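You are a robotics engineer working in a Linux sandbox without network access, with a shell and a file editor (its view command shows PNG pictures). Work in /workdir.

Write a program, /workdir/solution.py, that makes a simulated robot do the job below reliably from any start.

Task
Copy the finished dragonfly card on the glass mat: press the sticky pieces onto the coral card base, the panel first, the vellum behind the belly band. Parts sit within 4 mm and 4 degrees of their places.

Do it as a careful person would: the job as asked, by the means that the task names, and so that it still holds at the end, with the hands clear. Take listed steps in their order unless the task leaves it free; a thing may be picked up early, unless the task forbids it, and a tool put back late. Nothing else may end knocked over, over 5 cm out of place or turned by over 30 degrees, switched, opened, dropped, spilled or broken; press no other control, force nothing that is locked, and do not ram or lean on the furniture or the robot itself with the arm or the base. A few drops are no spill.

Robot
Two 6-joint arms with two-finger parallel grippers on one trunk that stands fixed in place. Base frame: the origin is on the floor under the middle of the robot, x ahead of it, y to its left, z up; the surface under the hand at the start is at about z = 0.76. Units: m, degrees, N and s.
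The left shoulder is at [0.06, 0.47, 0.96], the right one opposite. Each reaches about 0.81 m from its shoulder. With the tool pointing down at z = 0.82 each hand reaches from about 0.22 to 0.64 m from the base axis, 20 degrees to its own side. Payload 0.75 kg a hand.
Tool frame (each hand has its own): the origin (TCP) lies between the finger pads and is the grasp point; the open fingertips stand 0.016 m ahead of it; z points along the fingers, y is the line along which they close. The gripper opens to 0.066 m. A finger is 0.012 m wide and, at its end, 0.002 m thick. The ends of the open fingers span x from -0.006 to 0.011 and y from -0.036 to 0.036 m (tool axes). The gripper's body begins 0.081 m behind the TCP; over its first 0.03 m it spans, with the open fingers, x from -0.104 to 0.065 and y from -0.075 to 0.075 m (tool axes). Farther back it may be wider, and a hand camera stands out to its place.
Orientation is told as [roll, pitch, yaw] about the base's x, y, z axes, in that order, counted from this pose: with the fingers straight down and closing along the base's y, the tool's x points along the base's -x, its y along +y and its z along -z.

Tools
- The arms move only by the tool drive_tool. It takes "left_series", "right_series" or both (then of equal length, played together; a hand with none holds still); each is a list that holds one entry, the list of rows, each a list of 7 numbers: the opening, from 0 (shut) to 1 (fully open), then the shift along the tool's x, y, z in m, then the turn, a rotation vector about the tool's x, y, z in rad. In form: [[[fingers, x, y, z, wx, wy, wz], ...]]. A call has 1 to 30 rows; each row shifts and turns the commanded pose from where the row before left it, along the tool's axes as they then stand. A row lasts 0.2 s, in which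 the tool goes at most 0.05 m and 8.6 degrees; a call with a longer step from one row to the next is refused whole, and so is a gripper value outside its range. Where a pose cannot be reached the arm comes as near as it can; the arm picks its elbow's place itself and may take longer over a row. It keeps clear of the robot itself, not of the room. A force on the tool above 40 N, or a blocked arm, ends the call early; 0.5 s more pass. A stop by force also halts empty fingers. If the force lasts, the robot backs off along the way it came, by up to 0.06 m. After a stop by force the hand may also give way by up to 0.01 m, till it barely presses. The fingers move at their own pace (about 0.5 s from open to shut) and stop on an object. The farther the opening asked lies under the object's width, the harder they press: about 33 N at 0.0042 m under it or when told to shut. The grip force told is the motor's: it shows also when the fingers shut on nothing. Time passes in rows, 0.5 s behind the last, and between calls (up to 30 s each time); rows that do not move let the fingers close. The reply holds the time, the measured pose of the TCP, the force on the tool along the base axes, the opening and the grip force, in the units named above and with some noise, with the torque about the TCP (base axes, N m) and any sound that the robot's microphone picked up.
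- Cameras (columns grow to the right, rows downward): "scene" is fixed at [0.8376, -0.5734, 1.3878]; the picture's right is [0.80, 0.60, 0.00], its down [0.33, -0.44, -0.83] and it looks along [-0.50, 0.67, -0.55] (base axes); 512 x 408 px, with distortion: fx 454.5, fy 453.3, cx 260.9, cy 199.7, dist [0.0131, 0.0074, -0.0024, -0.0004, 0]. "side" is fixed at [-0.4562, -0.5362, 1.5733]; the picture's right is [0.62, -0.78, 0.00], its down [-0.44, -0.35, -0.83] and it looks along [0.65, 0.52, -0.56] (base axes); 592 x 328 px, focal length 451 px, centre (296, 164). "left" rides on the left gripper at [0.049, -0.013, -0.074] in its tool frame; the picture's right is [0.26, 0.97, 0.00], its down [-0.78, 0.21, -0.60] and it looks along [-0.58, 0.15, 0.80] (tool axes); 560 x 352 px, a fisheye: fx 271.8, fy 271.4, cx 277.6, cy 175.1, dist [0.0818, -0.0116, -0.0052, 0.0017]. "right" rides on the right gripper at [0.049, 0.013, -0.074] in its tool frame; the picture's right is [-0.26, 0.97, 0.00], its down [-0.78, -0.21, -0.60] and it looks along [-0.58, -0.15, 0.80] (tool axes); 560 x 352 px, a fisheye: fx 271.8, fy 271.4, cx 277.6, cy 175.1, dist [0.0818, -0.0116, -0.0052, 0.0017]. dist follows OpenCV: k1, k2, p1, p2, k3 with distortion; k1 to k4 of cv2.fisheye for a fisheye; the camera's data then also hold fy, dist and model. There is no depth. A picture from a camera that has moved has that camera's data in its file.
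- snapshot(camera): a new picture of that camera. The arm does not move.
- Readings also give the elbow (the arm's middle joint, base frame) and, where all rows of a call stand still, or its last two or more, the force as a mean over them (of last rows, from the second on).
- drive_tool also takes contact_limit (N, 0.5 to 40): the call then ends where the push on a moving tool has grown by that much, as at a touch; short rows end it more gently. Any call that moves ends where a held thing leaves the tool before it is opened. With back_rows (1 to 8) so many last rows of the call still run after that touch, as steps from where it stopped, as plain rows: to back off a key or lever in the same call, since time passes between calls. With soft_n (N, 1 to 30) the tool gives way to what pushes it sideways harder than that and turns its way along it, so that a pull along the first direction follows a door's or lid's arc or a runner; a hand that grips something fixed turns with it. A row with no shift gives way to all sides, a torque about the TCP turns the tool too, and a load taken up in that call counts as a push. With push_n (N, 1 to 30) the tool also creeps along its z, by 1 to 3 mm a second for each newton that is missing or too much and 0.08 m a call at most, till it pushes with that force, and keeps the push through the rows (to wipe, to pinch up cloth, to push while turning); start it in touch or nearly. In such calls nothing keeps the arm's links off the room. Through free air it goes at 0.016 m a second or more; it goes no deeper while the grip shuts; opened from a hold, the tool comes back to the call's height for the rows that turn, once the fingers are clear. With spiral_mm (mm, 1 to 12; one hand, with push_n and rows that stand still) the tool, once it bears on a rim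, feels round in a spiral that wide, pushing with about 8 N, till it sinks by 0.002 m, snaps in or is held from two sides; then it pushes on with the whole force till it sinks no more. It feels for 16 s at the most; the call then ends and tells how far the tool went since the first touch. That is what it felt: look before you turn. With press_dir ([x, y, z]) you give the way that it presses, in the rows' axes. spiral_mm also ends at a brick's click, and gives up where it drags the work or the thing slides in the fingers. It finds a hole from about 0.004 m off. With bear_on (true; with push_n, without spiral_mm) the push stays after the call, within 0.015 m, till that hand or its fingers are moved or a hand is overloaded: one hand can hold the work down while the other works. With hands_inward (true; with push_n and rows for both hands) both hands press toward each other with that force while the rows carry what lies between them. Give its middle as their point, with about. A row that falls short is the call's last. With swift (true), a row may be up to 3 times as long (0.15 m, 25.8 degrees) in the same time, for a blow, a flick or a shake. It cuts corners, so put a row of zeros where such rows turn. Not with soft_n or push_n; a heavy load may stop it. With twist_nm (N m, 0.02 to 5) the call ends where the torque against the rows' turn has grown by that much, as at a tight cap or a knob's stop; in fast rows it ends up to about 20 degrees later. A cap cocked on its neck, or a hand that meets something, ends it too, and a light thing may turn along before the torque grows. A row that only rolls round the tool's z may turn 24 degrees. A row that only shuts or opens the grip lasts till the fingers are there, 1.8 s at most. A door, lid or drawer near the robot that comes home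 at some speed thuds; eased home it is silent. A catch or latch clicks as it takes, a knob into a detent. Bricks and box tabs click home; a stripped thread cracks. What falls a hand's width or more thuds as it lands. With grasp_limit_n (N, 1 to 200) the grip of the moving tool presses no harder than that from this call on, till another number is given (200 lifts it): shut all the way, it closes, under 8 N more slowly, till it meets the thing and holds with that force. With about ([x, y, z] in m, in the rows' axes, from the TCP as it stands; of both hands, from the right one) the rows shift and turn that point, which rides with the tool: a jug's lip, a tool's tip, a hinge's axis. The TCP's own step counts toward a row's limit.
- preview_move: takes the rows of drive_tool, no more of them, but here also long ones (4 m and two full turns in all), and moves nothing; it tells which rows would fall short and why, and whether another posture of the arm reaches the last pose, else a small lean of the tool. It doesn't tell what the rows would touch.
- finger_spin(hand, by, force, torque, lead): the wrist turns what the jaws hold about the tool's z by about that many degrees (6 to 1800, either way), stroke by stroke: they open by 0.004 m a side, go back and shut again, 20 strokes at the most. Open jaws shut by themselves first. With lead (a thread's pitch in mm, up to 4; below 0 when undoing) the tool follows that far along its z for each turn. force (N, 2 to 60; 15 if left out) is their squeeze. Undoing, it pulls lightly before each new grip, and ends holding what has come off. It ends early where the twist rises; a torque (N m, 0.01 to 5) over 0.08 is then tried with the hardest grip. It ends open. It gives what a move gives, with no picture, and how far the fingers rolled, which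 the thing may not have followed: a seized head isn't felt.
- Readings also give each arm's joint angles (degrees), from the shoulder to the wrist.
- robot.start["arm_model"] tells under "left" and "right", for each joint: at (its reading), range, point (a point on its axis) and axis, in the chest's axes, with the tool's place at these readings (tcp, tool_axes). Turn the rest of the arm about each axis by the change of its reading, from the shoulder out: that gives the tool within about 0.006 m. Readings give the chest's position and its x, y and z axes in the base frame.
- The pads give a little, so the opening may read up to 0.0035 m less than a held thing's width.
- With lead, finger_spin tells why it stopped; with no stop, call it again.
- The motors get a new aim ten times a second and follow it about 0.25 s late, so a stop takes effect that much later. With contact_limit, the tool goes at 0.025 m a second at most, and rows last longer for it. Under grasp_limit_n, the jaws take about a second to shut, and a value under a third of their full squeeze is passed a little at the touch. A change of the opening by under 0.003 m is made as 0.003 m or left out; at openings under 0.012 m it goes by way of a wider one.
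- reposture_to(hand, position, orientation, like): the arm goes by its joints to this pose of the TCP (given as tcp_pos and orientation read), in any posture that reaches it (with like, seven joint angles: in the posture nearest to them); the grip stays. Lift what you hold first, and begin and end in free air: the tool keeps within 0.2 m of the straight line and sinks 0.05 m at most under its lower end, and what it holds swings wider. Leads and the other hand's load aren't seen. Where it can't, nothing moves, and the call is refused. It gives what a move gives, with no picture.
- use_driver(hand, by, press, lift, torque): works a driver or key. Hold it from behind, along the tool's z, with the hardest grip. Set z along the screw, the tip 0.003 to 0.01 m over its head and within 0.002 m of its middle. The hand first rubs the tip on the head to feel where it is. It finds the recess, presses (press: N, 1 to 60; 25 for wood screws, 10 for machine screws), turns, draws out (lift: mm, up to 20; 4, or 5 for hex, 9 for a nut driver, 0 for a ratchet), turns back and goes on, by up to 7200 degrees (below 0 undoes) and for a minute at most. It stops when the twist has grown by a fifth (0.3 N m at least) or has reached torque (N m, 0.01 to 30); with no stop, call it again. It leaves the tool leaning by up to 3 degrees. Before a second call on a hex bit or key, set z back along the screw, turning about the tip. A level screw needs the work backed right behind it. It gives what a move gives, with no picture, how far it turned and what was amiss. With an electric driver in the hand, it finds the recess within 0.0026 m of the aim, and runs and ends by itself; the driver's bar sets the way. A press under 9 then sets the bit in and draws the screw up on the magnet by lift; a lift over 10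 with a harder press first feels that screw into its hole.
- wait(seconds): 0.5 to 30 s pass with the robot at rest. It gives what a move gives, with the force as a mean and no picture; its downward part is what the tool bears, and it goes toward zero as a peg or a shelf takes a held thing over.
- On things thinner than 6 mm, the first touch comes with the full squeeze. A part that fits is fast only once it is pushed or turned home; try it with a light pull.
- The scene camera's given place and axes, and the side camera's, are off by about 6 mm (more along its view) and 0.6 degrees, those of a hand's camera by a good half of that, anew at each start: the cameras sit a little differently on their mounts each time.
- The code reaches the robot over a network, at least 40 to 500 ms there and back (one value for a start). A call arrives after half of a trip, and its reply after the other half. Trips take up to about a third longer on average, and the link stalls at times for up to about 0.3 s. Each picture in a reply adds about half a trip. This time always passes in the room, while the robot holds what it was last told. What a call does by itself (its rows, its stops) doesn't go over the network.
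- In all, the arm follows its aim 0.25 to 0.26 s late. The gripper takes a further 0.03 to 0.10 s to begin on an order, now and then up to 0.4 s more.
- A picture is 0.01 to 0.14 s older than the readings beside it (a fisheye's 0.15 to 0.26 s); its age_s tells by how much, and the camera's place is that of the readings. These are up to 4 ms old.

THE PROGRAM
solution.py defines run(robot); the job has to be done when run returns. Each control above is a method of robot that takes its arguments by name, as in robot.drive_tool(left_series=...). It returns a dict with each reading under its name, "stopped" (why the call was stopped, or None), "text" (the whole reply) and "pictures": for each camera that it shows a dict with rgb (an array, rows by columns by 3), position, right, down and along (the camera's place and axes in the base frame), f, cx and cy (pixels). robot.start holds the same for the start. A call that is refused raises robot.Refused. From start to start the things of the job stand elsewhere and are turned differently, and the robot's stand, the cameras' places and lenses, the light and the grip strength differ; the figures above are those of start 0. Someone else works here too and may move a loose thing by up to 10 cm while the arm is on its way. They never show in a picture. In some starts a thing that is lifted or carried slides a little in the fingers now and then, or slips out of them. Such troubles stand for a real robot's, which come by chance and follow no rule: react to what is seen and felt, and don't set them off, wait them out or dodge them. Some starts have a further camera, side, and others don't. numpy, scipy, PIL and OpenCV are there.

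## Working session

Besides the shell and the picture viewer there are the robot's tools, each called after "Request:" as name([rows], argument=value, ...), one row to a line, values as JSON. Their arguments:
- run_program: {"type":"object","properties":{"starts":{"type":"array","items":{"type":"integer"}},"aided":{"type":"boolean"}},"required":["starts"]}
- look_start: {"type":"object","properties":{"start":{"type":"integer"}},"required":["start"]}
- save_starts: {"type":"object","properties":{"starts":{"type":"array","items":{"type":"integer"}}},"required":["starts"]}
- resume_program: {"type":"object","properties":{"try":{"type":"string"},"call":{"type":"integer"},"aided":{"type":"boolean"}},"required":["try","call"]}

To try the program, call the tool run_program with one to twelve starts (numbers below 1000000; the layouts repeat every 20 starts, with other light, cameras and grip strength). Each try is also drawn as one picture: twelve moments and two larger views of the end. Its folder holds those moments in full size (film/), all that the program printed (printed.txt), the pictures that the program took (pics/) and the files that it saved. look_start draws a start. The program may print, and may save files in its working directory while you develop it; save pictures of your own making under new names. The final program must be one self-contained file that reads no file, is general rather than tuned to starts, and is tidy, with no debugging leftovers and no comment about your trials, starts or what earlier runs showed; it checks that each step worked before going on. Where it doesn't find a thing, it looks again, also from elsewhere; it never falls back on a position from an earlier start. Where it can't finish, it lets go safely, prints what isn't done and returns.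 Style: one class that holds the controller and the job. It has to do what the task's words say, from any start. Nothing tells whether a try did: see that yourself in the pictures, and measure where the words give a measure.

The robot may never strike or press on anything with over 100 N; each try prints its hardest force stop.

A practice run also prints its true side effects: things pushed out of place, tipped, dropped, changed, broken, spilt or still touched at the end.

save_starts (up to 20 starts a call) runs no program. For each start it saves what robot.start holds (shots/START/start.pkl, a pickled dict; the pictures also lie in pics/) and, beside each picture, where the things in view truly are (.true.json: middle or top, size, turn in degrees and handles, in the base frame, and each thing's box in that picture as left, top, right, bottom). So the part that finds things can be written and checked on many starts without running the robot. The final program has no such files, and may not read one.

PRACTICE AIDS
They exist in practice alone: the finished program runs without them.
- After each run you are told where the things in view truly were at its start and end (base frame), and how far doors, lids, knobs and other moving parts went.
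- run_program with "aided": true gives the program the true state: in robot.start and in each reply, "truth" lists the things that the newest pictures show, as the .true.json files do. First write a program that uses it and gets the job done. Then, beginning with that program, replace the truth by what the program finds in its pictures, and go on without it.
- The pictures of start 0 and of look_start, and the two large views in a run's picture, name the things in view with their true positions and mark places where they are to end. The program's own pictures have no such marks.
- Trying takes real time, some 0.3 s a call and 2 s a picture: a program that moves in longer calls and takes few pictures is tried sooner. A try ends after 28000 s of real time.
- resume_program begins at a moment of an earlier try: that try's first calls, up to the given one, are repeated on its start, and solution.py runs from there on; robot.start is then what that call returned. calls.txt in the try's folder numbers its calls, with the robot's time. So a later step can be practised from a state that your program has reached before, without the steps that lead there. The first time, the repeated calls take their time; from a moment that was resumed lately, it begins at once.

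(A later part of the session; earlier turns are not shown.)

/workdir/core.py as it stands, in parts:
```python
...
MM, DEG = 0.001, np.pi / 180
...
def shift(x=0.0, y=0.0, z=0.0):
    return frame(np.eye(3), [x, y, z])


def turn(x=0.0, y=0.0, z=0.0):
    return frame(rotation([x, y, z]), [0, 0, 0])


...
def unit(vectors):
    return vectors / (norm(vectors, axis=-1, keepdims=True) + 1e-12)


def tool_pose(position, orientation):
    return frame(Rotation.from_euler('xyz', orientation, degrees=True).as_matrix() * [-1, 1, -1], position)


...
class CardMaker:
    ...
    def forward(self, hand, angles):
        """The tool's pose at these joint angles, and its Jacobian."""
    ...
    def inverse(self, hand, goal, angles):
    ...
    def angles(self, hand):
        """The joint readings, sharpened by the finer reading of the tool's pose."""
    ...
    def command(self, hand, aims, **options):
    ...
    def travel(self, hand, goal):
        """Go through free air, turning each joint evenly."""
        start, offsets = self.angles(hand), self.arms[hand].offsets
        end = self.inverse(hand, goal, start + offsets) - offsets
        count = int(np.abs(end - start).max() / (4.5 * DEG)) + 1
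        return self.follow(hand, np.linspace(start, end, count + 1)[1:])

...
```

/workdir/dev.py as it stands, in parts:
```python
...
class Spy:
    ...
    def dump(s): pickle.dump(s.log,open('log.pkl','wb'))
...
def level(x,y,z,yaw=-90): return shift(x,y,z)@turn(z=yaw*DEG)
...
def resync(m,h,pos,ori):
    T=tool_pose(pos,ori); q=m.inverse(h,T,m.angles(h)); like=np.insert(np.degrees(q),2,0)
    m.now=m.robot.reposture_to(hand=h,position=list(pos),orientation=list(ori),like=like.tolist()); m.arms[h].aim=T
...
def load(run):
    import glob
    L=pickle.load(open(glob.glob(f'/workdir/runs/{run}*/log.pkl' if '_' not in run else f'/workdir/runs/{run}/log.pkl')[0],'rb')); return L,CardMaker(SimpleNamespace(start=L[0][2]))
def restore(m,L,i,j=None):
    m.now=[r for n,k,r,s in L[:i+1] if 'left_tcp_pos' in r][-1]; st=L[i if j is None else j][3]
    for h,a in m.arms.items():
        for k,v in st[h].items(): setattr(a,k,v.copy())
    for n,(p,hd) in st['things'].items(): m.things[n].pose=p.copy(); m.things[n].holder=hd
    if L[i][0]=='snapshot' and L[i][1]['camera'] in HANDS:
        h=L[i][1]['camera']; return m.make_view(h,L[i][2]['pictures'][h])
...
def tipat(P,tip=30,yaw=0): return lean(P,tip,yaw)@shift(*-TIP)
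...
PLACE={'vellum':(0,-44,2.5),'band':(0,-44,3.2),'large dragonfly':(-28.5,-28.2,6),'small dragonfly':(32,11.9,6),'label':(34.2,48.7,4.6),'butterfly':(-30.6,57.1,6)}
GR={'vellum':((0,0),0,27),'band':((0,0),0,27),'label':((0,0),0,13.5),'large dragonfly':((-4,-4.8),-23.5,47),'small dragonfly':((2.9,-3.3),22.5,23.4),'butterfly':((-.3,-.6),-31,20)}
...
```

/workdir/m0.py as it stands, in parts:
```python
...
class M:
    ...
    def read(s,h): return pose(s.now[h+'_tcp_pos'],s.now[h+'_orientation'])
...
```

```bash
cd /workdir; cat > t21.py <<'E'
exec(open('core.py').read()); exec(open('dev.py').read())
from scipy.spatial import ConvexHull
L,m=load('028'); restore(m,L,340); h='right'
print(np.degrees(m.arms[h].limits).T, np.degrees(m.arms[h].offsets), np.degrees(m.arms['left'].offsets))
for n in ('large dragonfly','small dragonfly','butterfly'):
    c=m.things[n].corners; H=c[ConvexHull(c).vertices]*1e3
    out=[]
    for i in range(len(H)):
        a,b=H[i],H[(i+1)%len(H)]; t=unit(b-a); nn=np.array([t[1],-t[0]]); d=(a-H)@nn; j=d.argmax(); s=(H[j]-a)@t
        if norm(b-a)>4: out.append((round((np.degrees(np.arctan2(t[1],t[0]))+90)%180-90,1),round(d.max(),1),'edge',round(norm(b-a),1),'opp at',round(s,1),'mid',((H[j]+a+s*t)/2).round(1).tolist()))
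    print(n); [print('  ',o) for o in sorted(out)]
m.arms[h].offsets*=0
lim=m.arms[h].limits.copy(); m.arms[h].limits=lim*3
q0=np.radians([57.9,50.2,64.9,26.2,41.6,132.9])
for card in ((.385,.1),(.435,.05),(.385,.05),(.435,0),(.385,-.1)):
    for n in ('large dragonfly','butterfly','label','small dragonfly'):
        P=level(*card,.778)@shift(*np.array(PLACE[n])*MM)@shift(*np.array(GR[n][0])*MM)
        s=''
        for tip in (25,30,36):
          for roll in ((0,-5,5) if tip==30 else (0,)):
            try: q=m.inverse(h,tipat(P@turn(z=GR[n][1]*DEG)@turn(x=roll*DEG),tip,0),q0); s+=' %d/%d %s'%(tip,roll,np.degrees(q[[2,4,5]]).round().astype(int))
            except RuntimeError: s+=' %d/%d -'%(tip,roll)
        print(card,n[:5],s)
E
python t21.py
```

```text
[[-175. -104.    2. -175. -105. -175.]
 [ 175.   70.  178.  175.  126.  175.]] [ 0.88  0.17  0.06 -2.42 -0.93  0.69] [-0.47  0.22 -0.13  2.34 -1.21  1.97]
large dragonfly
   (np.float64(-62.4), np.float64(52.5), 'edge', np.float64(29.6), 'opp at', np.float64(23.9), 'mid', [5.0, -7.5])
   (np.float64(-32.9), np.float64(50.0), 'edge', np.float64(4.0), 'opp at', np.float64(16.9), 'mid', [-1.2, -5.1])
   (np.float64(-23.5), np.float64(47.2), 'edge', np.float64(41.9), 'opp at', np.float64(20.8), 'mid', [-5.4, -4.5])
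   (np.float64(22.3), np.float64(53.0), 'edge', np.float64(36.6), 'opp at', np.float64(11.5), 'mid', [-12.2, 2.2])
   (np.float64(54.0), np.float64(59.8), 'edge', np.float64(6.3), 'opp at', np.float64(4.1), 'mid', [-0.7, 8.0])
   (np.float64(64.9), np.float64(59.1), 'edge', np.float64(10.6), 'opp at', np.float64(9.1), 'mid', [1.9, 13.1])
   (np.float64(79.3), np.float64(57.7), 'edge', np.float64(20.5), 'opp at', np.float64(10.4), 'mid', [0.9, 7.3])
small dragonfly
   (np.float64(-89.6), np.float64(38.8), 'edge', np.float64(15.8), 'opp at', np.float64(-1.1), 'mid', [0.0, -3.4])
   (np.float64(-46.4), np.float64(39.8), 'edge', np.float64(14.4), 'opp at', np.float64(14.3), 'mid', [4.9, -0.1])
   (np.float64(0.0), np.float64(28.2), 'edge', np.float64(15.4), 'opp at', np.float64(26.0), 'mid', [18.0, 0.0])
   (np.float64(22.5), np.float64(23.4), 'edge', np.float64(30.8), 'opp at', np.float64(17.0), 'mid', [2.9, -3.3])
   (np.float64(43.0), np.float64(27.5), 'edge', np.float64(16.1), 'opp at', np.float64(-7.5), 'mid', [-7.4, -9.1])
butterfly
   (np.float64(-32.2), np.float64(20.5), 'edge', np.float64(11.5), 'opp at', np.float64(13.4), 'mid', [5.8, -4.3])
   (np.float64(-30.3), np.float64(20.4), 'edge', np.float64(15.1), 'opp at', np.float64(2.6), 'mid', [3.8, -3.1])
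   (np.float64(47.9), np.float64(21.9), 'edge', np.float64(9.8), 'opp at', np.float64(8.8), 'mid', [1.1, 2.9])
   (np.float64(68.0), np.float64(22.1), 'edge', np.float64(9.6), 'opp at', np.float64(0.8), 'mid', [1.6, 2.5])
(0.385, 0.1) large  25/0 [ 45  50 177] 30/0 [ 54  39 176] 30/-5 [ 54  40 171] 30/5 [ 55  39 181] 36/0 [ 63  28 174]
(0.385, 0.1) butte  25/0 - 30/0 [ 15  59 178] 30/-5 - 30/5 [ 16  59 180] 36/0 [ 40  39 177]
(0.385, 0.1) label  25/0 [ 43  57 132] 30/0 [ 51  50 126] 30/-5 [ 45  57 127] 30/5 [ 57  44 126] 36/0 [ 58  43 116]
(0.385, 0.1) small  25/0 [ 43  66 110] 30/0 [ 48  62 105] 30/-5 [ 38  71 109] 30/5 [ 56  54 101] 36/0 [53 58 97]
(0.435, 0.05) large  25/0 [ 55  45 167] 30/0 [ 63  36 165] 30/-5 [ 62  38 159] 30/5 [ 64  34 171] 36/0 [ 71  25 159]
(0.435, 0.05) butte  25/0 - 30/0 [ 33  50 169] 30/-5 [ 31  53 167] 30/5 [ 35  48 172] 36/0 [ 48  36 166]
(0.435, 0.05) label  25/0 [ 45  59 125] 30/0 [ 51  53 118] 30/-5 [ 44  60 120] 30/5 [ 58  46 117] 36/0 [ 58  48 109]
(0.435, 0.05) small  25/0 [ 45  68 103] 30/0 [48 65 98] 30/-5 [ 38  74 103] 30/5 [57 57 94] 36/0 [52 63 92]
(0.385, 0.05) large  25/0 [ 67  39 173] 30/0 [ 73  30 171] 30/-5 [ 73  32 163] 30/5 [ 74  29 179] 36/0 [ 80  19 167]
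(0.385, 0.05) butte  25/0 [ 44  50 175] 30/0 [ 54  40 174] 30/-5 [ 53  41 169] 30/5 [ 55  39 179] 36/0 [ 63  28 171]
(0.385, 0.05) label  25/0 [ 63  49 124] 30/0 [ 68  44 117] 30/-5 [ 63  50 118] 30/5 [ 72  38 116] 36/0 [ 73  39 105]
(0.385, 0.05) small  25/0 [ 63  58 102] 30/0 [66 56 96] 30/-5 [ 59  63 100] 30/5 [72 49 92] 36/0 [69 54 88]
(0.435, 0) large  25/0 [ 73  37 161] 30/0 [ 79  28 157] 30/-5 [ 77  31 150] 30/5 [ 80  26 165] 36/0 [ 85  19 145]
(0.435, 0) butte  25/0 [ 49  48 166] 30/0 [ 58  39 163] 30/-5 [ 56  41 158] 30/5 [ 59  36 168] 36/0 [ 66  28 157]
(0.435, 0) label  25/0 [ 62  52 117] 30/0 [ 66  48 109] 30/-5 [ 61  55 112] 30/5 [ 71  41 107] 36/0 [71 45 99]
(0.435, 0) small  25/0 [62 61 95] 30/0 [64 60 90] 30/-5 [57 68 94] 30/5 [71 53 85] 36/0 [66 60 83]
(0.385, -0.1) large  25/0 [106  21 150] 30/0 [110  15 135] 30/-5 [109  19 125] 30/5 [111  11 153] 36/0 [115  10  92]
(0.385, -0.1) butte  25/0 [ 90  29 155] 30/0 [ 95  21 146] 30/-5 [ 94  25 138] 30/5 [ 96  18 158] 36/0 [100  14 123]
(0.385, -0.1) label  25/0 [96 40 99] 30/0 [98 39 89] 30/-5 [95 45 93] 30/5 [102  32  85] 36/0 [101  39  77]
(0.385, -0.1) small  25/0 [96 49 80] 30/0 [97 50 73] 30/-5 [93 56 78] 30/5 [102  44  67] 36/0 [98 52 65]
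```

```bash
cd /workdir; cat > t22.py <<'E'
exec(open('core.py').read()); exec(open('dev.py').read())
import sys
L,m=load(sys.argv[1]); a,b=int(sys.argv[2]),int(sys.argv[3]); h=sys.argv[4] if len(sys.argv)>4 else 'right'
prev=None
for i,(n,kw,r,st) in enumerate(L):
    if i<a or i>b or h+'_series' not in kw: continue
    restore(m,L,i); A=m.arms[h]; q=m.angles(h); qa=m.inverse(h,A.aim,q)
    print(i,len(kw[h+'_series'][0]),'%.1f'%r['time_s'],'moved',np.degrees(q-prev)[:3] if prev is not None else '','way',A.way[:3].astype(int),'seen',np.degrees(qa-q),'pred',np.degrees(A.slack[:3,0]+A.way[:3]*A.slack[:3,1]),'fr',np.degrees(A.slack[1:3,1]))
    prev=q
E
python t22.py 029 350 362; python t22.py 028 192 235
```

```text
350 4 610.8 moved  way [ 1 -1 -1] seen [ 0.16  1.88 -6.3  -2.02  3.79  2.14] pred [-0.06  0.37 -3.84] fr [0.78 1.41]
351 1 612.4 moved [-0.02 -0.24 -0.34] way [ 1 -1 -1] seen [ 0.18  2.12 -5.96 -1.57  3.69  1.54] pred [-0.06  1.85 -6.24] fr [0.2  1.61]
352 10 615.4 moved [  5.81 -10.76  28.83] way [ 1 -1  1] seen [ 0.03  0.39 -1.8  -0.83  1.8   0.76] pred [-0.06  1.85 -3.02] fr [0.2  1.61]
353 2 616.8 moved [ 0.03 -0.07  1.24] way [1 1 1] seen [ 0.08  1.43 -1.44 -0.52  1.26  0.23] pred [ 0.02  1.11 -1.82] fr [0.34 1.83]
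355 2 619.0 moved [ 0.06 -0.02  0.2 ] way [1 1 1] seen [ 0.06  2.16 -1.38 -0.56  1.48  0.37] pred [ 0.09  1.42 -1.6 ] fr [0.5  1.86]
356 2 620.3 moved [0.02 0.01 0.11] way [1 1 1] seen [ 0.02  2.22 -1.39 -0.58  1.64  0.39] pred [ 0.07  1.5  -1.51] fr [0.52 1.87]
357 2 621.7 moved [-0.02  0.03  0.24] way [-1  1  1] seen [-0.2   2.26 -1.6  -0.8   1.75  0.79] pred [-0.16  1.57 -1.47] fr [0.55 1.88]
358 2 623.1 moved [-0.1  -0.01 -3.5 ] way [-1  1 -1] seen [-0.13  2.35 -1.88 -0.9   1.43  1.03] pred [-0.2   1.65 -5.25] fr [0.57 1.87]
359 4 624.9 moved [0.12 0.05 3.28] way [1 1 1] seen [ 0.    2.38 -1.27 -0.83  1.7   1.04] pred [ 0.06  1.72 -1.37] fr [0.6  0.32]
360 2 626.3 moved [-0.01  0.38  0.04] way [-1  1  1] seen [-0.19  2.49 -1.25 -0.96  1.78  0.92] pred [-0.15  2.22 -1.3 ] fr [0.7  0.34]
361 9 629.1 moved [-0.18  1.17  0.02] way [-1  1  1] seen [-0.06  2.57 -1.17 -1.12  1.46  1.06] pred [-0.19  2.35 -1.28] fr [0.73 0.35]
362 1 632.9 moved [-0.16  0.07 -0.16] way [-1  1  1] seen [ 0.1   2.51 -1.01 -0.7   1.54  0.58] pred [-0.19  2.35 -1.28] fr [0.73 0.35]
192 3 337.9 moved  way [-1 -1 -1] seen [-0.17 -3.45 -0.4   0.3   0.06 -0.28] pred [-0.18 -3.77  0.35] fr [1.46 0.09]
193 1 339.5 moved [-0.03 -0.04 -0.11] way [-1 -1 -1] seen [-0.15 -3.41 -0.29  0.31 -0.06 -0.29] pred [-0.18 -3.45 -0.38] fr [1.34 0.15]
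194 12 342.9 moved [-23.39 -26.94  44.99] way [-1 -1  1] seen [-0.12 -3.14  0.8   0.74 -0.59 -0.52] pred [-0.18 -3.45 -0.07] fr [1.34 0.15]
196 1 344.8 moved [-0.09 -0.13  0.11] way [-1 -1  1] seen [-0.03 -3.01  0.69  0.64 -0.62 -0.4 ] pred [-0.12 -3.14  0.79] fr [1.31 0.26]
197 4 346.6 moved [ 2.74  0.39 10.11] way [1 1 1] seen [ 0.4  -0.49  0.79  0.73 -0.94 -0.09] pred [ 0.02 -0.52  0.79] fr [1.31 0.26]
198 3 348.2 moved [0.52 2.29 0.53] way [1 1 1] seen [ 0.25 -0.55  0.61  0.77 -0.43 -0.53] pred [ 0.4  -0.49  0.79] fr [1.32 0.26]
200 2 350.3 moved [-0.25  0.24  0.27] way [-1  1  1] seen [-0.08 -0.53  0.54  1.05 -0.53 -1.13] pred [-0.11 -0.53  0.68] fr [1.31 0.25]
201 2 351.7 moved [0.27 0.03 0.03] way [ 1  1 -1] seen [ 0.07 -0.55 -0.04  0.91 -0.29 -0.82] pred [ 0.3  -0.53  0.13] fr [1.31 0.24]
202 2 353.1 moved [-0.22  0.04 -0.06] way [-1  1 -1] seen [-0.11 -0.6  -0.15  0.87 -0.22 -0.65] pred [-0.1  -0.53 -0.04] fr [1.31 0.33]
203 2 354.5 moved [-0.08 -0.47 -0.08] way [-1 -1 -1] seen [-0.04 -2.75 -0.14  0.84 -0.27 -0.85] pred [-0.1  -3.15 -0.1 ] fr [1.31 0.35]
204 2 356.0 moved [0.21 0.14 0.  ] way [ 1  1 -1] seen [ 0.04 -0.25 -0.15  1.15 -0.25 -0.99] pred [ 0.19 -0.51 -0.11] fr [1.14 0.36]
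205 2 357.4 moved [-0.11  0.17 -0.03] way [-1  1 -1] seen [-0.17 -0.31 -0.15  0.77 -0.17 -0.66] pred [-0.12 -0.39 -0.14] fr [1.19 0.37]
206 5 359.4 moved [-0.14  1.67  0.25] way [-1  1  1] seen [-0.05 -0.2   0.43  1.06 -0.34 -1.23] pred [-0.14 -0.36  0.6 ] fr [1.2  0.37]
207 2 360.7 moved [-0.    0.13  0.01] way [ 1  1 -1] seen [ 0.25 -0.26 -0.35  0.76 -0.32 -0.53] pred [ 0.15 -0.29 -0.18] fr [1.21 0.34]
208 2 362.1 moved [ 0.03  0.12 -0.31] way [ 1  1 -1] seen [ 0.29 -0.38 -0.12  0.85 -0.38 -0.59] pred [ 0.22 -0.28 -0.26] fr [1.21 0.37]
209 5 364.1 moved [ 0.35 -0.53  0.38] way [ 1 -1  1] seen [-0.02 -2.67  0.26  1.18  0.05 -1.03] pred [ 0.26 -2.71  0.5 ] fr [1.21 0.35]
210 1 366.7 moved [-0.1  -0.18  0.07] way [ 1 -1  1] seen [ 0.08 -2.49  0.19  1.28 -0.05 -1.23] pred [ 0.14 -2.68  0.39] fr [1.21 0.31]
211 7 369.5 moved [ 0.13 -1.55 -0.05] way [ 1 -1 -1] seen [ 0.01 -4.3  -0.49 -2.11  1.38  2.19] pred [ 0.14 -2.68 -0.24] fr [1.21 0.31]
213 11 373.4 moved [ 21.51  19.2  -42.63] way [ 1  1 -1] seen [ 0.13  1.35 -2.01  0.23  1.08  0.21] pred [ 0.14 -0.27 -0.24] fr [1.21 0.31]
214 3 375.1 moved [ 0.02  3.98 -2.77] way [ 1  1 -1] seen [ 0.11  0.62 -0.59  0.27 -0.15  0.34] pred [ 0.13  1.34 -2.  ] fr [1.35 0.47]
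216 2 377.2 moved [-0.01  0.02  0.99] way [-1 -1  1] seen [-0.17 -2.34  0.79  0.83 -0.68 -0.35] pred [-0.12 -1.79 -0.21] fr [1.31 0.38]
217 2 378.6 moved [-0.09 -0.15  1.21] way [-1 -1  1] seen [-0.12 -2.27  0.56  0.64 -0.35 -0.32] pred [-0.17 -1.87  0.77] fr [1.33 0.86]
218 2 380.0 moved [ 0.23 -0.27 -1.03] way [ 1 -1 -1] seen [-0.07 -2.39 -0.16  1.14 -0.35 -0.83] pred [ 0.12 -2.26 -0.98] fr [1.52 0.82]
219 2 381.4 moved [-0.19 -0.49  1.83] way [-1 -1  1] seen [-0.14 -1.98 -0.25  0.43  0.28 -0.1 ] pred [-0.14 -2.33  0.76] fr [1.55 0.62]
220 2 382.8 moved [-0.03  0.15 -0.71] way [-1  1 -1] seen [-0.11  1.06 -1.02  0.52  0.06 -0.12] pred [-0.14  0.86 -0.72] fr [1.51 0.46]
221 4 384.6 moved [-0.04  1.   -0.46] way [-1  1 -1] seen [-0.07  0.88 -0.65  0.62 -0.04 -0.09] pred [-0.14  0.99 -0.88] fr [1.56 0.51]
222 1 387.0 moved [-0.12  0.02 -0.05] way [-1  1 -1] seen [ 0.05  0.86 -0.61  0.07 -0.11  0.29] pred [-0.14  0.94 -0.78] fr [1.54 0.49]
223 7 389.4 moved [-0.12 -2.34 -0.44] way [-1 -1 -1] seen [-0.01 -2.16 -0.75  0.16  0.35  0.36] pred [-0.14 -2.15 -0.78] fr [1.54 0.49]
225 1 394.9 moved [-0.03 -0.32 -0.4 ] way [-1 -1 -1] seen [ 0.01 -1.84 -0.35  0.36 -0.08 -0.04] pred [-0.14 -2.16 -0.76] fr [1.55 0.49]
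226 3 396.5 moved [-0.7   2.21 -0.75] way [-1  1 -1] seen [-0.17  1.15 -1.31  0.67  0.28 -0.07] pred [-0.14  0.94 -0.76] fr [1.55 0.49]
227 2 397.9 moved [-0.06  1.06 -0.53] way [-1  1 -1] seen [-0.14  0.89 -0.96  0.66 -0.03  0.  ] pred [-0.16  1.07 -1.05] fr [1.58 0.52]
228 2 399.3 moved [ 0.   -0.16  0.13] way [-1 -1  1] seen [-0.14 -2.17 -0.02  0.8   0.05 -0.45] pred [-0.15 -2.14  0.02] fr [1.56 0.52]
229 2 400.7 moved [-0.05 -0.06 -0.59] way [-1 -1 -1] seen [-0.09 -2.12 -0.48  0.53 -0.12 -0.31] pred [-0.15 -2.15 -1.02] fr [1.57 0.51]
230 2 402.1 moved [0.02 0.29 0.59] way [1 1 1] seen [ 0.01  0.72  0.04  0.7   0.02 -0.37] pred [-0.03  0.98  0.09] fr [1.57 0.45]
231 2 403.4 moved [ 0.14 -0.01 -1.28] way [ 1 -1 -1] seen [-0.08 -2.46  0.42  1.08 -0.61 -0.8 ] pred [ 0.01 -2.21 -0.82] fr [1.54 0.44]
232 2 404.8 moved [-0.1 -0.2  0.7] way [-1 -1  1] seen [-0.16 -2.33  0.87  0.57 -0.37 -0.38] pred [-0.16 -2.29  0.35] fr [1.56 0.31]
233 6 407.0 moved [-0.14  0.52  1.11] way [-1  1  1] seen [-0.02  0.96  0.06  0.02  0.07  0.24] pred [-0.16  0.83  0.59] fr [1.57 0.38]
234 12 410.4 moved [ 0.15 -0.05  0.06] way [-1  1  1] seen [-0.3   3.83  1.51  0.13  1.53 -0.53] pred [-0.16  0.83  0.59] fr [1.57 0.38]
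235 7 412.8 moved [ 0.03 -2.05 -0.6 ] way [-1 -1 -1] seen [-0.19 -2.16 -0.47  0.69 -0.04 -0.13] pred [-0.16 -2.31 -0.16] fr [1.57 0.38]
```

```bash
cd /workdir; python - <<'E'
import pickle
L=pickle.load(open('/workdir/runs/028_start0/log.pkl','rb'))
for i in (211,346,347,348): print(i,L[i][2]['text'][:330].replace('\n',' | ')[:200], [k for k in L[i][2] if 'left' not in k and 'right' not in k])
print(L[347][2]['text'][-700:])
E
cat > e25.py <<'E'
def run(robot):
    spy=Spy(robot); m=CardMaker(spy); spy.m=m; h='right'; a=m.arms[h]
    try:
        resync(m,h,[.38,.0,.9],[0,30,-90]); m.travel(h,tool_pose([.385,.1,.85],[0,30,-90]))
        qa=m.inverse(h,a.aim,m.angles(h))
        def go(j,d,rows):
            nonlocal qa
            e=np.eye(6)[j]*d*DEG; m.command(h,[m.forward(h,qa+e*k)[0] for k in np.linspace(0,1,rows+1)[1:]]); qa=qa+e
        def rd(j): return np.degrees(qa-m.angles(h))[j]
        def waits(j,n=5):
            out=[rd(j)]
            for s in (.5,.5,1,2,4)[:n]: m.now=spy.wait(seconds=s); out.append(rd(j))
            return np.array(out)
        for j,f in ((0,.15),(1,1.4),(2,.35)):
            print('JOINT',j)
            for d,rows in ((1+2*f,6),(-1-2*f,6),(1+2*f,1),(-1-2*f,1)): go(j,d,rows); print(' ramp',d,rows,waits(j))
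            go(j,1+2*f,6); x=rd(j); go(j,-f,2); print(' relax',round(x,2),waits(j)+f)
            go(j,1+2*f,6); q0=m.angles(h); out=[]
            for k in range(6): go(j,.1,1); out.append(np.degrees(m.angles(h)-q0)[j])
            print(' same way .1',np.array(out)); q0=m.angles(h); out=[]; s=max(.05,f/5)
            for k in range(16): go(j,-s,1); out.append(np.degrees(m.angles(h)-q0)[j])
            print(' back by',s,np.array(out))
    finally: spy.dump()
E
cat core.py dev.py e25.py > solution.py
```

```text
211 time_s: 369.5 | left_tcp_pos: [0.3282, 0.3673, 1.0125] | left_orientation: [1.7, -1.9, -2.6] | left_ft_force: [-0.2, -0.1, 0.7] | left_wrist_torque: [-0.02, -0.02, -0.01] | left_gripper_width: 0.0203  ['stopped', 'text', 'time_s', 'chest position', 'chest axes', 'truth', 'pictures']
346 time_s: 604.0 | left_tcp_pos: [0.3282, 0.3673, 1.0125] | left_orientation: [1.7, -1.9, -2.6] | left_ft_force: [0.1, 0.0, -0.4] | left_wrist_torque: [0.0, -0.05, 0.02] | left_gripper_width: 0.0203 | le ['stopped', 'text', 'time_s', 'chest position', 'chest axes', 'truth', 'pictures']
347 time_s: 605.6 | left_tcp_pos: [0.3282, 0.3673, 1.0125] | left_orientation: [1.7, -1.9, -2.6] | left_ft_force: [0.0, 0.3, -0.4] | left_wrist_torque: [-0.01, 0.0, 0.02] | left_gripper_width: 0.0203 | le ['stopped', 'text', 'time_s', 'chest position', 'chest axes', 'truth', 'pictures']
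348 time_s: 608.2 | left_tcp_pos: [0.3282, 0.3673, 1.0125] | left_orientation: [1.7, -1.9, -2.6] | left_ft_force: [-0.8, 1.1, 0.0] | left_wrist_torque: [0.0, -0.04, 0.01] | left_gripper_width: 0.0203 | le ['stopped', 'text', 'time_s', 'chest position', 'chest axes', 'truth', 'pictures']
6, 0.0, 113.9, -2.3, 78.5, 20.4]
left_elbow: [0.0488, 0.4749, 1.2659]
right_tcp_pos: [0.447, 0.118, 0.7989]
right_orientation: [-1.8, 36.5, -104.8]
right_ft_force: [10.5, 15.0, 16.1]
right_wrist_torque: [0.28, -0.07, -0.07]
right_gripper_width: 0.0
right_grasp_force: 10.6
right_joint angles: [52.4, 68.1, 0.0, 32.9, 20.7, 47.2, 146.8]
right_elbow: [0.243, -0.2321, 1.017]
right hand out of reach, approached as far as the arm can: row 3 (row 3: joint 2 at its end (1 is at the shoulder); short by 0.018 m and 2.0 degrees)
right joints allow a turn about the tool's z of: [20.0, -320.0]
chest position: [-0.0001, -0.0001, 0.9601]
chest axes: [[1.0, 0.0, 0.0002], [0.0, 1.0, 0.0], [-0.0002, 0.0, 1.0]]
```

Request:
run_program(starts=[0], aided=true)

```text
start 0: the program ran to its end; ended at 314 s after 164 calls; force stops 0; side effects: none; picture: runs/032_start0/film.png
truly, at the start (base frame, m): embossed coral panel middle [0.377, 0.284, 0.799], turned -90.0 degrees; vellum strip middle [0.296, -0.127, 0.782], turned -95.0 degrees; pearled belly band middle [0.351, -0.132, 0.783], turned -95.0 degrees; sentiment label middle [0.401, -0.192, 0.783], turned -95.0 degrees; die-cut butterfly middle [0.312, -0.227, 0.784], turned -95.0 degrees; small dragonfly middle [0.45, -0.194, 0.784], turned -95.0 degrees; large dragonfly middle [0.432, -0.088, 0.784], turned -95.0 degrees; topper board middle [0.371, -0.134, 0.771], turned -95.0 degrees; coral card base middle [0.385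, 0.1, 0.777], turned -90.0 degrees; card platform middle [0.385, 0.1, 0.769], turned -90.0 degrees; yellow blending tool middle [0.56, -0.255, 0.796], turned -90.0 degrees; pink dye pad lid middle [0.586, -0.105, 0.778], turned -67.0 degrees; pink dye ink pad middle [0.586, -0.105, 0.773], turned -67.0 degrees; coral dye pad lid middle [0.602, -0.143, 0.778], turned -67.0 degrees; panel board middle [0.377, 0.284, 0.779], turned -90.0 degrees; coral dye ink pad middle [0.602, -0.143, 0.773], turned -67.0 degrees
truly, at the end (base frame, m): embossed coral panel middle [0.377, 0.284, 0.799], turned -90.0 degrees; vellum strip middle [0.296, -0.127, 0.782], turned -95.0 degrees; pearled belly band middle [0.351, -0.132, 0.783], turned -95.0 degrees; sentiment label middle [0.401, -0.192, 0.783], turned -95.0 degrees; die-cut butterfly middle [0.312, -0.227, 0.784], turned -95.0 degrees; small dragonfly middle [0.45, -0.194, 0.784], turned -95.0 degrees; large dragonfly middle [0.432, -0.088, 0.784], turned -95.0 degrees; coral card base middle [0.385, 0.1, 0.777], turned -90.0 degrees; card platform middle [0.385, 0.1, 0.769], turned -90.0 degrees; panel board middle [0.377, 0.284, 0.779], turned -90.0 degrees; topper board middle [0.371, -0.134, 0.771], turned -95.0 degrees; orange card flap middle [0.634, 0.026, 0.768], turned to -0.0 degrees (shut 0.0, open 178.0); pink dye pad lid middle [0.586, -0.105, 0.778], turned -67.0 degrees; orange greeting card middle [0.676, 0.012, 0.767], turned -112.0 degrees; glass craft mat middle [0.696, 0.097, 0.763], turned -91.0 degrees; coral dye pad lid middle [0.602, -0.143, 0.778], turned -67.0 degrees
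truly, parts that move: orange card flap turns from 0 (shut) to 178 (open) degrees: -0 at the start, -0 to -0 on the way, -0 at the end
JOINT 0
 ramp 1.3 6 [0.09 0.08 0.07 0.07 0.05 0.02]
 ramp -1.3 6 [-0.08 -0.03 -0.05 -0.03 -0.01  0.01]
 ramp 1.3 1 [ 0.09  0.07  0.05  0.02 -0.   -0.01]
 ramp -1.3 1 [-0.24 -0.22 -0.22 -0.21 -0.2  -0.18]
 relax -0.04 [-0.06 -0.06 -0.06 -0.05 -0.03 -0.02]
 same way .1 [0.02 0.1  0.22 0.23 0.34 0.46]
 back by 0.05 [ 0.01  0.02  0.01  0.07  0.08  0.06  0.06  0.05  0.06 -0.11 -0.12 -0.21 -0.28 -0.29 -0.34 -0.34]
JOINT 1
 ramp 3.8 6 [-0.75 -0.81 -0.83 -0.92 -0.95 -1.03]
 ramp -3.8 6 [-3.41 -3.24 -3.17 -3.08 -3.01 -2.85]
 ramp 3.8 1 [-0.25 -0.38 -0.36 -0.43 -0.48 -0.6 ]
 ramp -3.8 1 [-3.12 -2.92 -2.88 -2.76 -2.66 -2.52]
 relax -0.56 [-0.8  -0.79 -0.81 -0.76 -0.74 -0.71]
 same way .1 [0.01 0.01 0.06 0.08 0.07 0.04]
 back by 0.27999999999999997 [ 0.01  0.02 -0.09 -0.1  -0.12 -0.12 -0.2  -0.23 -0.3  -0.3  -0.31 -0.3  -0.32 -0.32 -0.35 -0.41]
JOINT 2
 ramp 1.7 6 [0.32 0.23 0.23 0.15 0.39 0.46]
 ramp -1.7 6 [1.13 1.25 1.32 1.35 1.43 1.47]
 ramp 1.7 1 [0.96 0.89 0.87 0.77 0.76 0.66]
 ramp -1.7 1 [0.56 0.86 0.92 1.05 1.07 1.12]
 relax 0.54 [1.26 1.3  1.38 1.45 1.53 1.55]
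 same way .1 [0.11 0.18 0.86 0.95 1.4  1.31]
 back by 0.06999999999999999 [-0.06 -0.08 -0.19 -0.2  -0.23 -0.28 -0.29 -0.37 -0.42 -0.41 -0.4  -0.4  -0.56 -0.98 -1.01 -1.08]
```

```bash
cd /workdir; python t22.py 028 140 191 | cut -c1-150; python t22.py 028 238 256 | cut -c1-150
```

```text
140 12 245.8 moved  way [-1  1  1] seen [-0.38  2.27  1.28 -1.11  1.05 -0.24] pred [-0.05 -0.66  0.06] fr [1.36 0.15]
141 6 247.9 moved [-0.4  -1.5  -0.05] way [-1 -1  1] seen [ 0.01 -3.86  0.5   0.49 -0.69 -0.11] pred [-0.05 -3.38  0.06] fr [1.36 0.15]
143 3 250.2 moved [-0.   -1.85 -2.14] way [-1 -1 -1] seen [-0.01 -4.02  0.53  0.34 -0.38 -0.18] pred [-0.01 -3.66 -0.15] fr [1.46 0.21]
144 1 251.8 moved [-0.01 -0.09 -0.11] way [-1 -1 -1] seen [-0.   -3.93  0.64  0.35 -0.46 -0.16] pred [-0.01 -3.88  0.3 ] fr [1.51 0.1 ]
145 18 256.4 moved [-20.89 -44.18  73.76] way [-1 -1  1] seen [-0.03 -2.42  0.28  0.25 -0.36 -0.06] pred [-0.01 -3.88  0.5 ] fr [1.51 0.1 ]
147 1 258.5 moved [-0.01 -0.22  0.31] way [-1 -1  1] seen [-0.03 -2.2  -0.03  0.15  0.01 -0.04] pred [-0.03 -2.42  0.28] fr [1.37 0.08]
148 3 260.1 moved [-1.11  7.    1.6 ] way [-1  1  1] seen [ 0.08 -0.37  0.51  0.59 -0.58 -0.19] pred [-0.03  0.32  0.28] fr [1.37 0.08]
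149 2 261.5 moved [0.02 1.64 0.8 ] way [1 1 1] seen [ 0.24 -0.07  0.27  0.5  -0.34 -0.37] pred [ 0.16 -0.36  0.48] fr [1.04 0.1 ]
151 2 263.6 moved [-0.    0.74  0.06] way [1 1 1] seen [ 0.21 -0.07  0.28  0.57 -0.39 -0.38] pred [ 0.23 -0.17  0.35] fr [1.1  0.09]
152 5 265.6 moved [0.08 2.18 0.1 ] way [1 1 1] seen [ 0.13 -0.21  0.27  0.38 -0.3  -0.23] pred [ 0.23 -0.13  0.35] fr [1.11 0.09]
153 2 267.0 moved [-0.04  0.03  0.01] way [-1 -1 -1] seen [ 0.03 -2.5   0.09  0.62 -0.26 -0.42] pred [ 0.09 -2.38  0.17] fr [1.1  0.09]
154 2 268.4 moved [-0.   -0.04 -0.04] way [-1 -1 -1] seen [-0.01 -2.53  0.06  0.97 -0.23 -0.67] pred [ 0.04 -2.45  0.11] fr [1.13 0.11]
155 6 270.6 moved [-0.09 -0.64 -0.01] way [-1 -1 -1] seen [ 0.03 -2.42  0.02  0.48  0.21 -0.4 ] pred [-0.   -2.52  0.06] fr [1.16 0.13]
156 1 273.5 moved [ 0.14 -0.17 -0.03] way [-1 -1 -1] seen [-0.11 -2.25  0.04  1.44 -0.13 -1.19] pred [ 0.01 -2.47  0.04] fr [1.14 0.14]
157 7 275.9 moved [-0.02 -3.9  -0.09] way [-1 -1 -1] seen [ 0.04 -2.31 -0.22  0.57  0.03 -0.49] pred [ 0.01 -2.47  0.04] fr [1.14 0.14]
159 11 279.8 moved [ 19.9   29.29 -55.8 ] way [ 1  1 -1] seen [ 0.15 -1.1   0.66  0.33 -0.54 -0.31] pred [ 0.2  -0.12 -0.16] fr [1.12 0.18]
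160 2 281.2 moved [-0.16  0.77  0.7 ] way [-1  1  1] seen [ 0.11 -1.17  1.42  0.55 -0.96 -0.28] pred [-0.01 -1.09  0.87] fr [1.03 0.11]
162 2 283.3 moved [0.1  0.04 1.48] way [1 1 1] seen [ 0.17 -0.98  0.84  0.61 -0.5  -0.45] pred [ 0.15 -1.14  1.41] fr [1.02 0.37]
163 2 284.8 moved [ 0.04  0.05 -0.47] way [ 1  1 -1] seen [ 0.14 -0.96  0.49  0.86 -0.65 -0.8 ] pred [ 0.16 -1.06  0.59] fr [1.03 0.24]
164 4 286.5 moved [ 0.13  0.62 -0.09] way [ 1  1 -1] seen [ 0.02 -0.85  0.58  1.17 -1.09 -1.25] pred [ 0.16 -1.02  0.53] fr [1.03 0.27]
165 1 287.7 moved [-0.    0.01  0.29] way [ 1  1 -1] seen [ 0.02 -0.85  0.29  0.22 -0.1  -0.31] pred [ 0.16 -0.96  0.55] fr [1.04 0.26]
166 7 290.1 moved [ 0.09 -1.97  0.07] way [ 1 -1 -1] seen [ 0.07 -3.48  0.04  0.38 -0.35 -0.11] pred [ 0.16 -3.04  0.55] fr [1.04 0.26]
168 1 294.2 moved [ 0.07 -0.29 -0.16] way [ 1 -1 -1] seen [ 0.01 -3.19  0.2   0.62 -0.59 -0.16] pred [ 0.16 -3.47  0.3 ] fr [1.25 0.32]
169 2 295.6 moved [-0.14  0.7   0.85] way [-1  1  1] seen [-0.09 -0.7   0.56  0.28 -0.37 -0.07] pred [ 0.11 -0.97  0.93] fr [1.25 0.32]
170 2 297.0 moved [-0.23  0.8  -0.05] way [-1  1 -1] seen [-0.01 -0.66 -0.02  0.32 -0.61 -0.22] pred [-0.04 -0.82  0.21] fr [1.31 0.25]
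171 5 299.0 moved [-0.01  0.48 -0.05] way [-1  1 -1] seen [ 0.02 -0.36 -0.01  0.25 -0.66 -0.32] pred [-0.02 -0.75  0.1 ] fr [1.33 0.28]
172 12 302.4 moved [ 0.16 -0.1   0.4 ] way [-1  1  1] seen [-0.19  2.15  1.17 -1.54  1.2   0.18] pred [-0.02 -0.75  0.66] fr [1.33 0.28]
173 6 304.6 moved [-0.04 -1.73 -0.5 ] way [-1 -1 -1] seen [-0.11 -3.36 -0.22  0.43 -0.27 -0.3 ] pred [-0.02 -3.42  0.1 ] fr [1.33 0.28]
174 1 305.8 moved [-0.01 -0.04 -0.05] way [-1 -1 -1] seen [-0.1  -3.32 -0.17  0.44 -0.28 -0.31] pred [-0.07 -3.38 -0.06] fr [1.32 0.31]
175 3 307.4 moved [-2.32 -5.92 13.  ] way [-1 -1  1] seen [-0.12 -3.19  0.51  0.71 -0.49 -0.51] pred [-0.07 -3.38  0.55] fr [1.32 0.31]
176 2 308.7 moved [-0.14  0.74  0.25] way [-1  1  1] seen [-0.04 -0.4   0.29  0.31 -0.24 -0.32] pred [-0.12 -0.6   0.51] fr [1.3 0.3]
177 2 310.1 moved [ 0.03  0.28 -0.15] way [ 1  1 -1] seen [ 0.12 -0.51 -0.25  0.41 -0.22 -0.46] pred [ 0.07 -0.43 -0.19] fr [1.37 0.29]
178 2 311.5 moved [ 0.02 -0.17 -0.04] way [ 1 -1 -1] seen [ 0.16 -3.09 -0.26  0.5  -0.29 -0.05] pred [ 0.13 -3.18 -0.24] fr [1.36 0.31]
179 2 312.9 moved [ 0.02  0.03 -0.06] way [ 1  1 -1] seen [ 0.18 -0.41 -0.21  0.3  -0.28  0.1 ] pred [ 0.16 -0.46 -0.25] fr [1.34 0.32]
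180 2 314.3 moved [0.07 0.1  0.13] way [1 1 1] seen [ 0.14 -0.49  0.29  0.56 -0.51 -0.32] pred [ 0.19 -0.44  0.39] fr [1.34 0.32]
181 2 315.6 moved [-0.09 -0.02 -0.42] way [-1 -1 -1] seen [ 0.   -3.16  0.07  0.48 -0.59 -0.44] pred [-0.04 -3.13 -0.26] fr [1.34 0.3 ]
182 6 317.9 moved [0.02 0.52 0.3 ] way [1 1 1] seen [ 0.22 -0.25  0.46  0.61 -0.45 -0.74] pred [ 0.2  -0.47  0.39] fr [1.35 0.25]
183 12 321.2 moved [ 0.23  0.   -0.11] way [1 1 1] seen [-0.02  2.17  1.36 -1.02  0.66 -0.25] pred [ 0.2  -0.47  0.39] fr [1.35 0.25]
184 6 323.4 moved [-0.04 -2.08  0.11] way [-1 -1 -1] seen [-0.19 -3.21 -0.31  0.51  0.07 -0.25] pred [-0.02 -3.17 -0.12] fr [1.35 0.25]
185 1 324.6 moved [ 0.   -0.08 -0.03] way [-1 -1 -1] seen [-0.19 -3.13 -0.28  0.53  0.02 -0.22] pred [-0.11 -3.19 -0.21] fr [1.36 0.27]
186 5 326.6 moved [  4.34  16.76 -31.21] way [ 1  1 -1] seen [-0.04 -0.88  0.15  0.55 -0.14 -0.5 ] pred [ 0.13 -0.48 -0.21] fr [1.36 0.27]
187 2 328.0 moved [-0.21  0.18  0.64] way [-1  1  1] seen [-0.19 -0.81  0.47  0.24 -0.23 -0.21] pred [-0.23 -0.87  0.62] fr [1.32 0.24]
188 5 330.0 moved [ 0.01  0.55 -0.35] way [ 1  1 -1] seen [ 0.   -0.68  0.42  0.2  -0.72 -0.3 ] pred [-0.03 -0.84  0.14] fr [1.32 0.17]
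189 12 333.4 moved [ 0.28  0.04 -0.09] way [1 1 1] seen [-0.31  2.08  1.53 -1.05  1.01 -0.29] pred [-0.03 -0.84  0.48] fr [1.32 0.17]
190 6 335.6 moved [-0.25 -1.55 -0.4 ] way [-1 -1 -1] seen [-0.18 -3.78  0.48  0.51 -0.66 -0.17] pred [-0.19 -3.49  0.14] fr [1.32 0.17]
238 1 416.7 moved  way [-1 -1 -1] seen [-0.14 -2.1  -0.19  0.67 -0.07 -0.17] pred [-0.16 -2.21 -0.31] fr [1.55 0.41]
239 16 420.9 moved [-33.33 -35.52  58.77] way [-1 -1  1] seen [-0.02 -1.22  0.16 -0.1  -0.4   0.33] pred [-0.16 -2.21  0.5 ] fr [1.55 0.41]
241 1 423.1 moved [-0.04 -0.24  0.19] way [-1 -1  1] seen [ 0.02 -0.98 -0.03 -0.09 -0.18  0.33] pred [-0.02 -1.23  0.16] fr [1.46 0.38]
242 3 424.6 moved [-1.74  6.53  2.54] way [-1  1  1] seen [-0.24  1.09  0.3   0.28 -0.1  -0.43] pred [-0.02  1.7   0.16] fr [1.46 0.38]
243 2 426.0 moved [-0.37  2.22  0.54] way [-1  1  1] seen [-0.05  0.89  0.2  -0.39 -0.38  0.36] pred [-0.21  1.1   0.29] fr [1.18 0.39]
245 2 428.2 moved [ 0.08  0.43 -0.16] way [ 1  1 -1] seen [-0.01  0.87 -0.44 -0.05 -0.25 -0.16] pred [-0.01  0.96 -0.54] fr [1.14 0.38]
246 5 430.2 moved [0.03 2.17 0.34] way [1 1 1] seen [-0.03  0.72  0.04 -0.84 -0.19  0.79] pred [-0.01  0.92  0.23] fr [1.13 0.34]
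247 2 431.5 moved [ 0.05 -0.07 -0.41] way [ 1 -1 -1] seen [-0.08 -1.56 -0.27 -0.81 -0.23  0.69] pred [-0.01 -1.42 -0.49] fr [1.11 0.3 ]
248 2 432.9 moved [-0.06 -0.14 -0.01] way [-1 -1  1] seen [-0.12 -1.53  0.37 -0.21 -0.31  0.18] pred [-0.11 -1.54  0.14] fr [1.17 0.25]
249 4 434.7 moved [-0.01 -0.42  0.  ] way [-1 -1  1] seen [-0.12 -1.57  0.44 -0.5  -0.19  0.55] pred [-0.12 -1.54  0.22] fr [1.17 0.27]
250 1 437.6 moved [ 0.07 -0.21  0.37] way [-1 -1  1] seen [-0.19 -1.36  0.07 -0.79 -0.11  0.7 ] pred [-0.12 -1.55  0.29] fr [1.17 0.3 ]
251 7 440.0 moved [-0.01 -3.97  0.03] way [-1 -1 -1] seen [-0.11 -1.31 -0.59 -1.13  0.4   1.01] pred [-0.12 -1.55 -0.3 ] fr [1.17 0.3 ]
253 12 444.2 moved [ 22.42  31.99 -61.78] way [ 1  1 -1] seen [ 0.    0.48 -0.03  0.56 -0.24 -0.33] pred [-0.01  0.91 -0.37] fr [1.15 0.32]
254 2 445.6 moved [0.01 1.   0.88] way [1 1 1] seen [ 0.01  0.69  0.38  0.66 -0.27 -0.5 ] pred [0.   0.48 0.55] fr [1.11 0.29]
256 2 447.8 moved [ 0.41  0.72 -0.78] way [ 1  1 -1] seen [ 0.    0.58 -0.31  0.08  0.02  0.12] pred [ 0.    0.61 -0.04] fr [1.12 0.21]
```

```bash
cd /workdir; cat > t23.py <<'E'
exec(open('core.py').read()); exec(open('dev.py').read())
import sys
for run,h,last in (('027','right',191),('027','left',191),('028','right',346)):
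  L,m=load(run); prev=None; D=[]
  for i,(n,kw,r,st) in enumerate(L[:last]):
    if h+'_series' not in kw and kw.get('hand')!=h: continue
    restore(m,L,i); A=m.arms[h]; q=m.angles(h)
    if prev is not None and h+'_series' in kw and abs(r[h+'_ft_force'][2])<8.5 and (run=='027' or i>212):
        qa=m.inverse(h,A.aim,q); T,J=m.forward(h,q)
        D.append([i,*np.degrees(q-prev)[:3],*A.way[:3],*np.degrees(qa-q)[:3],-J[2,1],-J[2,2],norm(np.array(r[h+'_elbow'])[:2]-A.points[0][:2]),np.degrees(q[2])])
    prev=q
  D=np.array(D)
  for j,cols in ((1,[10]),(1,[10,12]),(2,[11]),(0,[])):
    s=D[(np.abs(D[:,1+j])>.25)&(np.sign(D[:,1+j])==D[:,4+j])]
    for name,X in (('const',np.c_[np.ones(len(s)),s[:,4+j]]),('aff',np.c_[np.ones(len(s)),s[:,cols],s[:,4+j],s[:,[4+j]]*s[:,cols[:1]]])):
        c=np.linalg.lstsq(X,s[:,7+j],rcond=None)[0]; print(run,h,j,name,len(s),c,'rms %.2f'%np.std(X@c-s[:,7+j]),'range',s[:,cols].min(0),s[:,cols].max(0))
E
python t23.py
```

```text
027 right 1 const 77 [-1.66  1.21] rms 0.42 range [0.39] [0.67]
027 right 1 aff 77 [ 0.34 -3.6   0.58  1.23] rms 0.26 range [0.39] [0.67]
027 right 1 const 77 [-1.66  1.21] rms 0.42 range [0.39 0.11] [0.67 0.29]
027 right 1 aff 77 [-0.09 -0.55 -5.51  0.74  1.  ] rms 0.26 range [0.39 0.11] [0.67 0.29]
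027 right 2 const 56 [-0.    0.25] rms 0.42 range [0.25] [0.38]
027 right 2 aff 56 [-1.24  3.59  1.21 -2.73] rms 0.40 range [0.25] [0.38]
027 right 0 const 20 [0.03 0.08] rms 0.08 range [] []
027 right 0 aff 20 [0.03 0.08] rms 0.08 range [] []
027 left 1 const 24 [-0.95  1.05] rms 0.22 range [0.29] [0.44]
027 left 1 aff 24 [-0.72 -0.69  0.63  1.18] rms 0.20 range [0.29] [0.44]
027 left 1 const 24 [-0.95  1.05] rms 0.22 range [0.29 0.01] [0.44 0.2 ]
027 left 1 aff 24 [-0.43 -0.14 -2.85  0.79  0.78] rms 0.16 range [0.29 0.01] [0.44 0.2 ]
027 left 2 const 19 [-0.44  0.46] rms 0.21 range [0.09] [0.29]
027 left 2 aff 19 [-0.08 -1.71  0.61 -0.8 ] rms 0.18 range [0.09] [0.29]
027 left 0 const 13 [-0.03  0.23] rms 0.35 range [] []
027 left 0 aff 13 [-0.03  0.23] rms 0.35 range [] []
028 right 1 const 59 [-0.58  1.24] rms 0.32 range [0.34] [0.71]
028 right 1 aff 59 [ 0.41 -1.75  0.39  1.5 ] rms 0.21 range [0.34] [0.71]
028 right 1 const 59 [-0.58  1.24] rms 0.32 range [0.34 0.07] [0.71 0.3 ]
028 right 1 aff 59 [ 0.25 -0.12 -3.19  0.47  1.4 ] rms 0.21 range [0.34 0.07] [0.71 0.3 ]
028 right 2 const 55 [-0.13  0.33] rms 0.41 range [0.23] [0.41]
028 right 2 aff 55 [-0.06 -0.15 -0.13  1.36] rms 0.40 range [0.23] [0.41]
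028 right 0 const 24 [-0.14  0.04] rms 0.12 range [] []
028 right 0 aff 24 [-0.14  0.04] rms 0.12 range [] []
```

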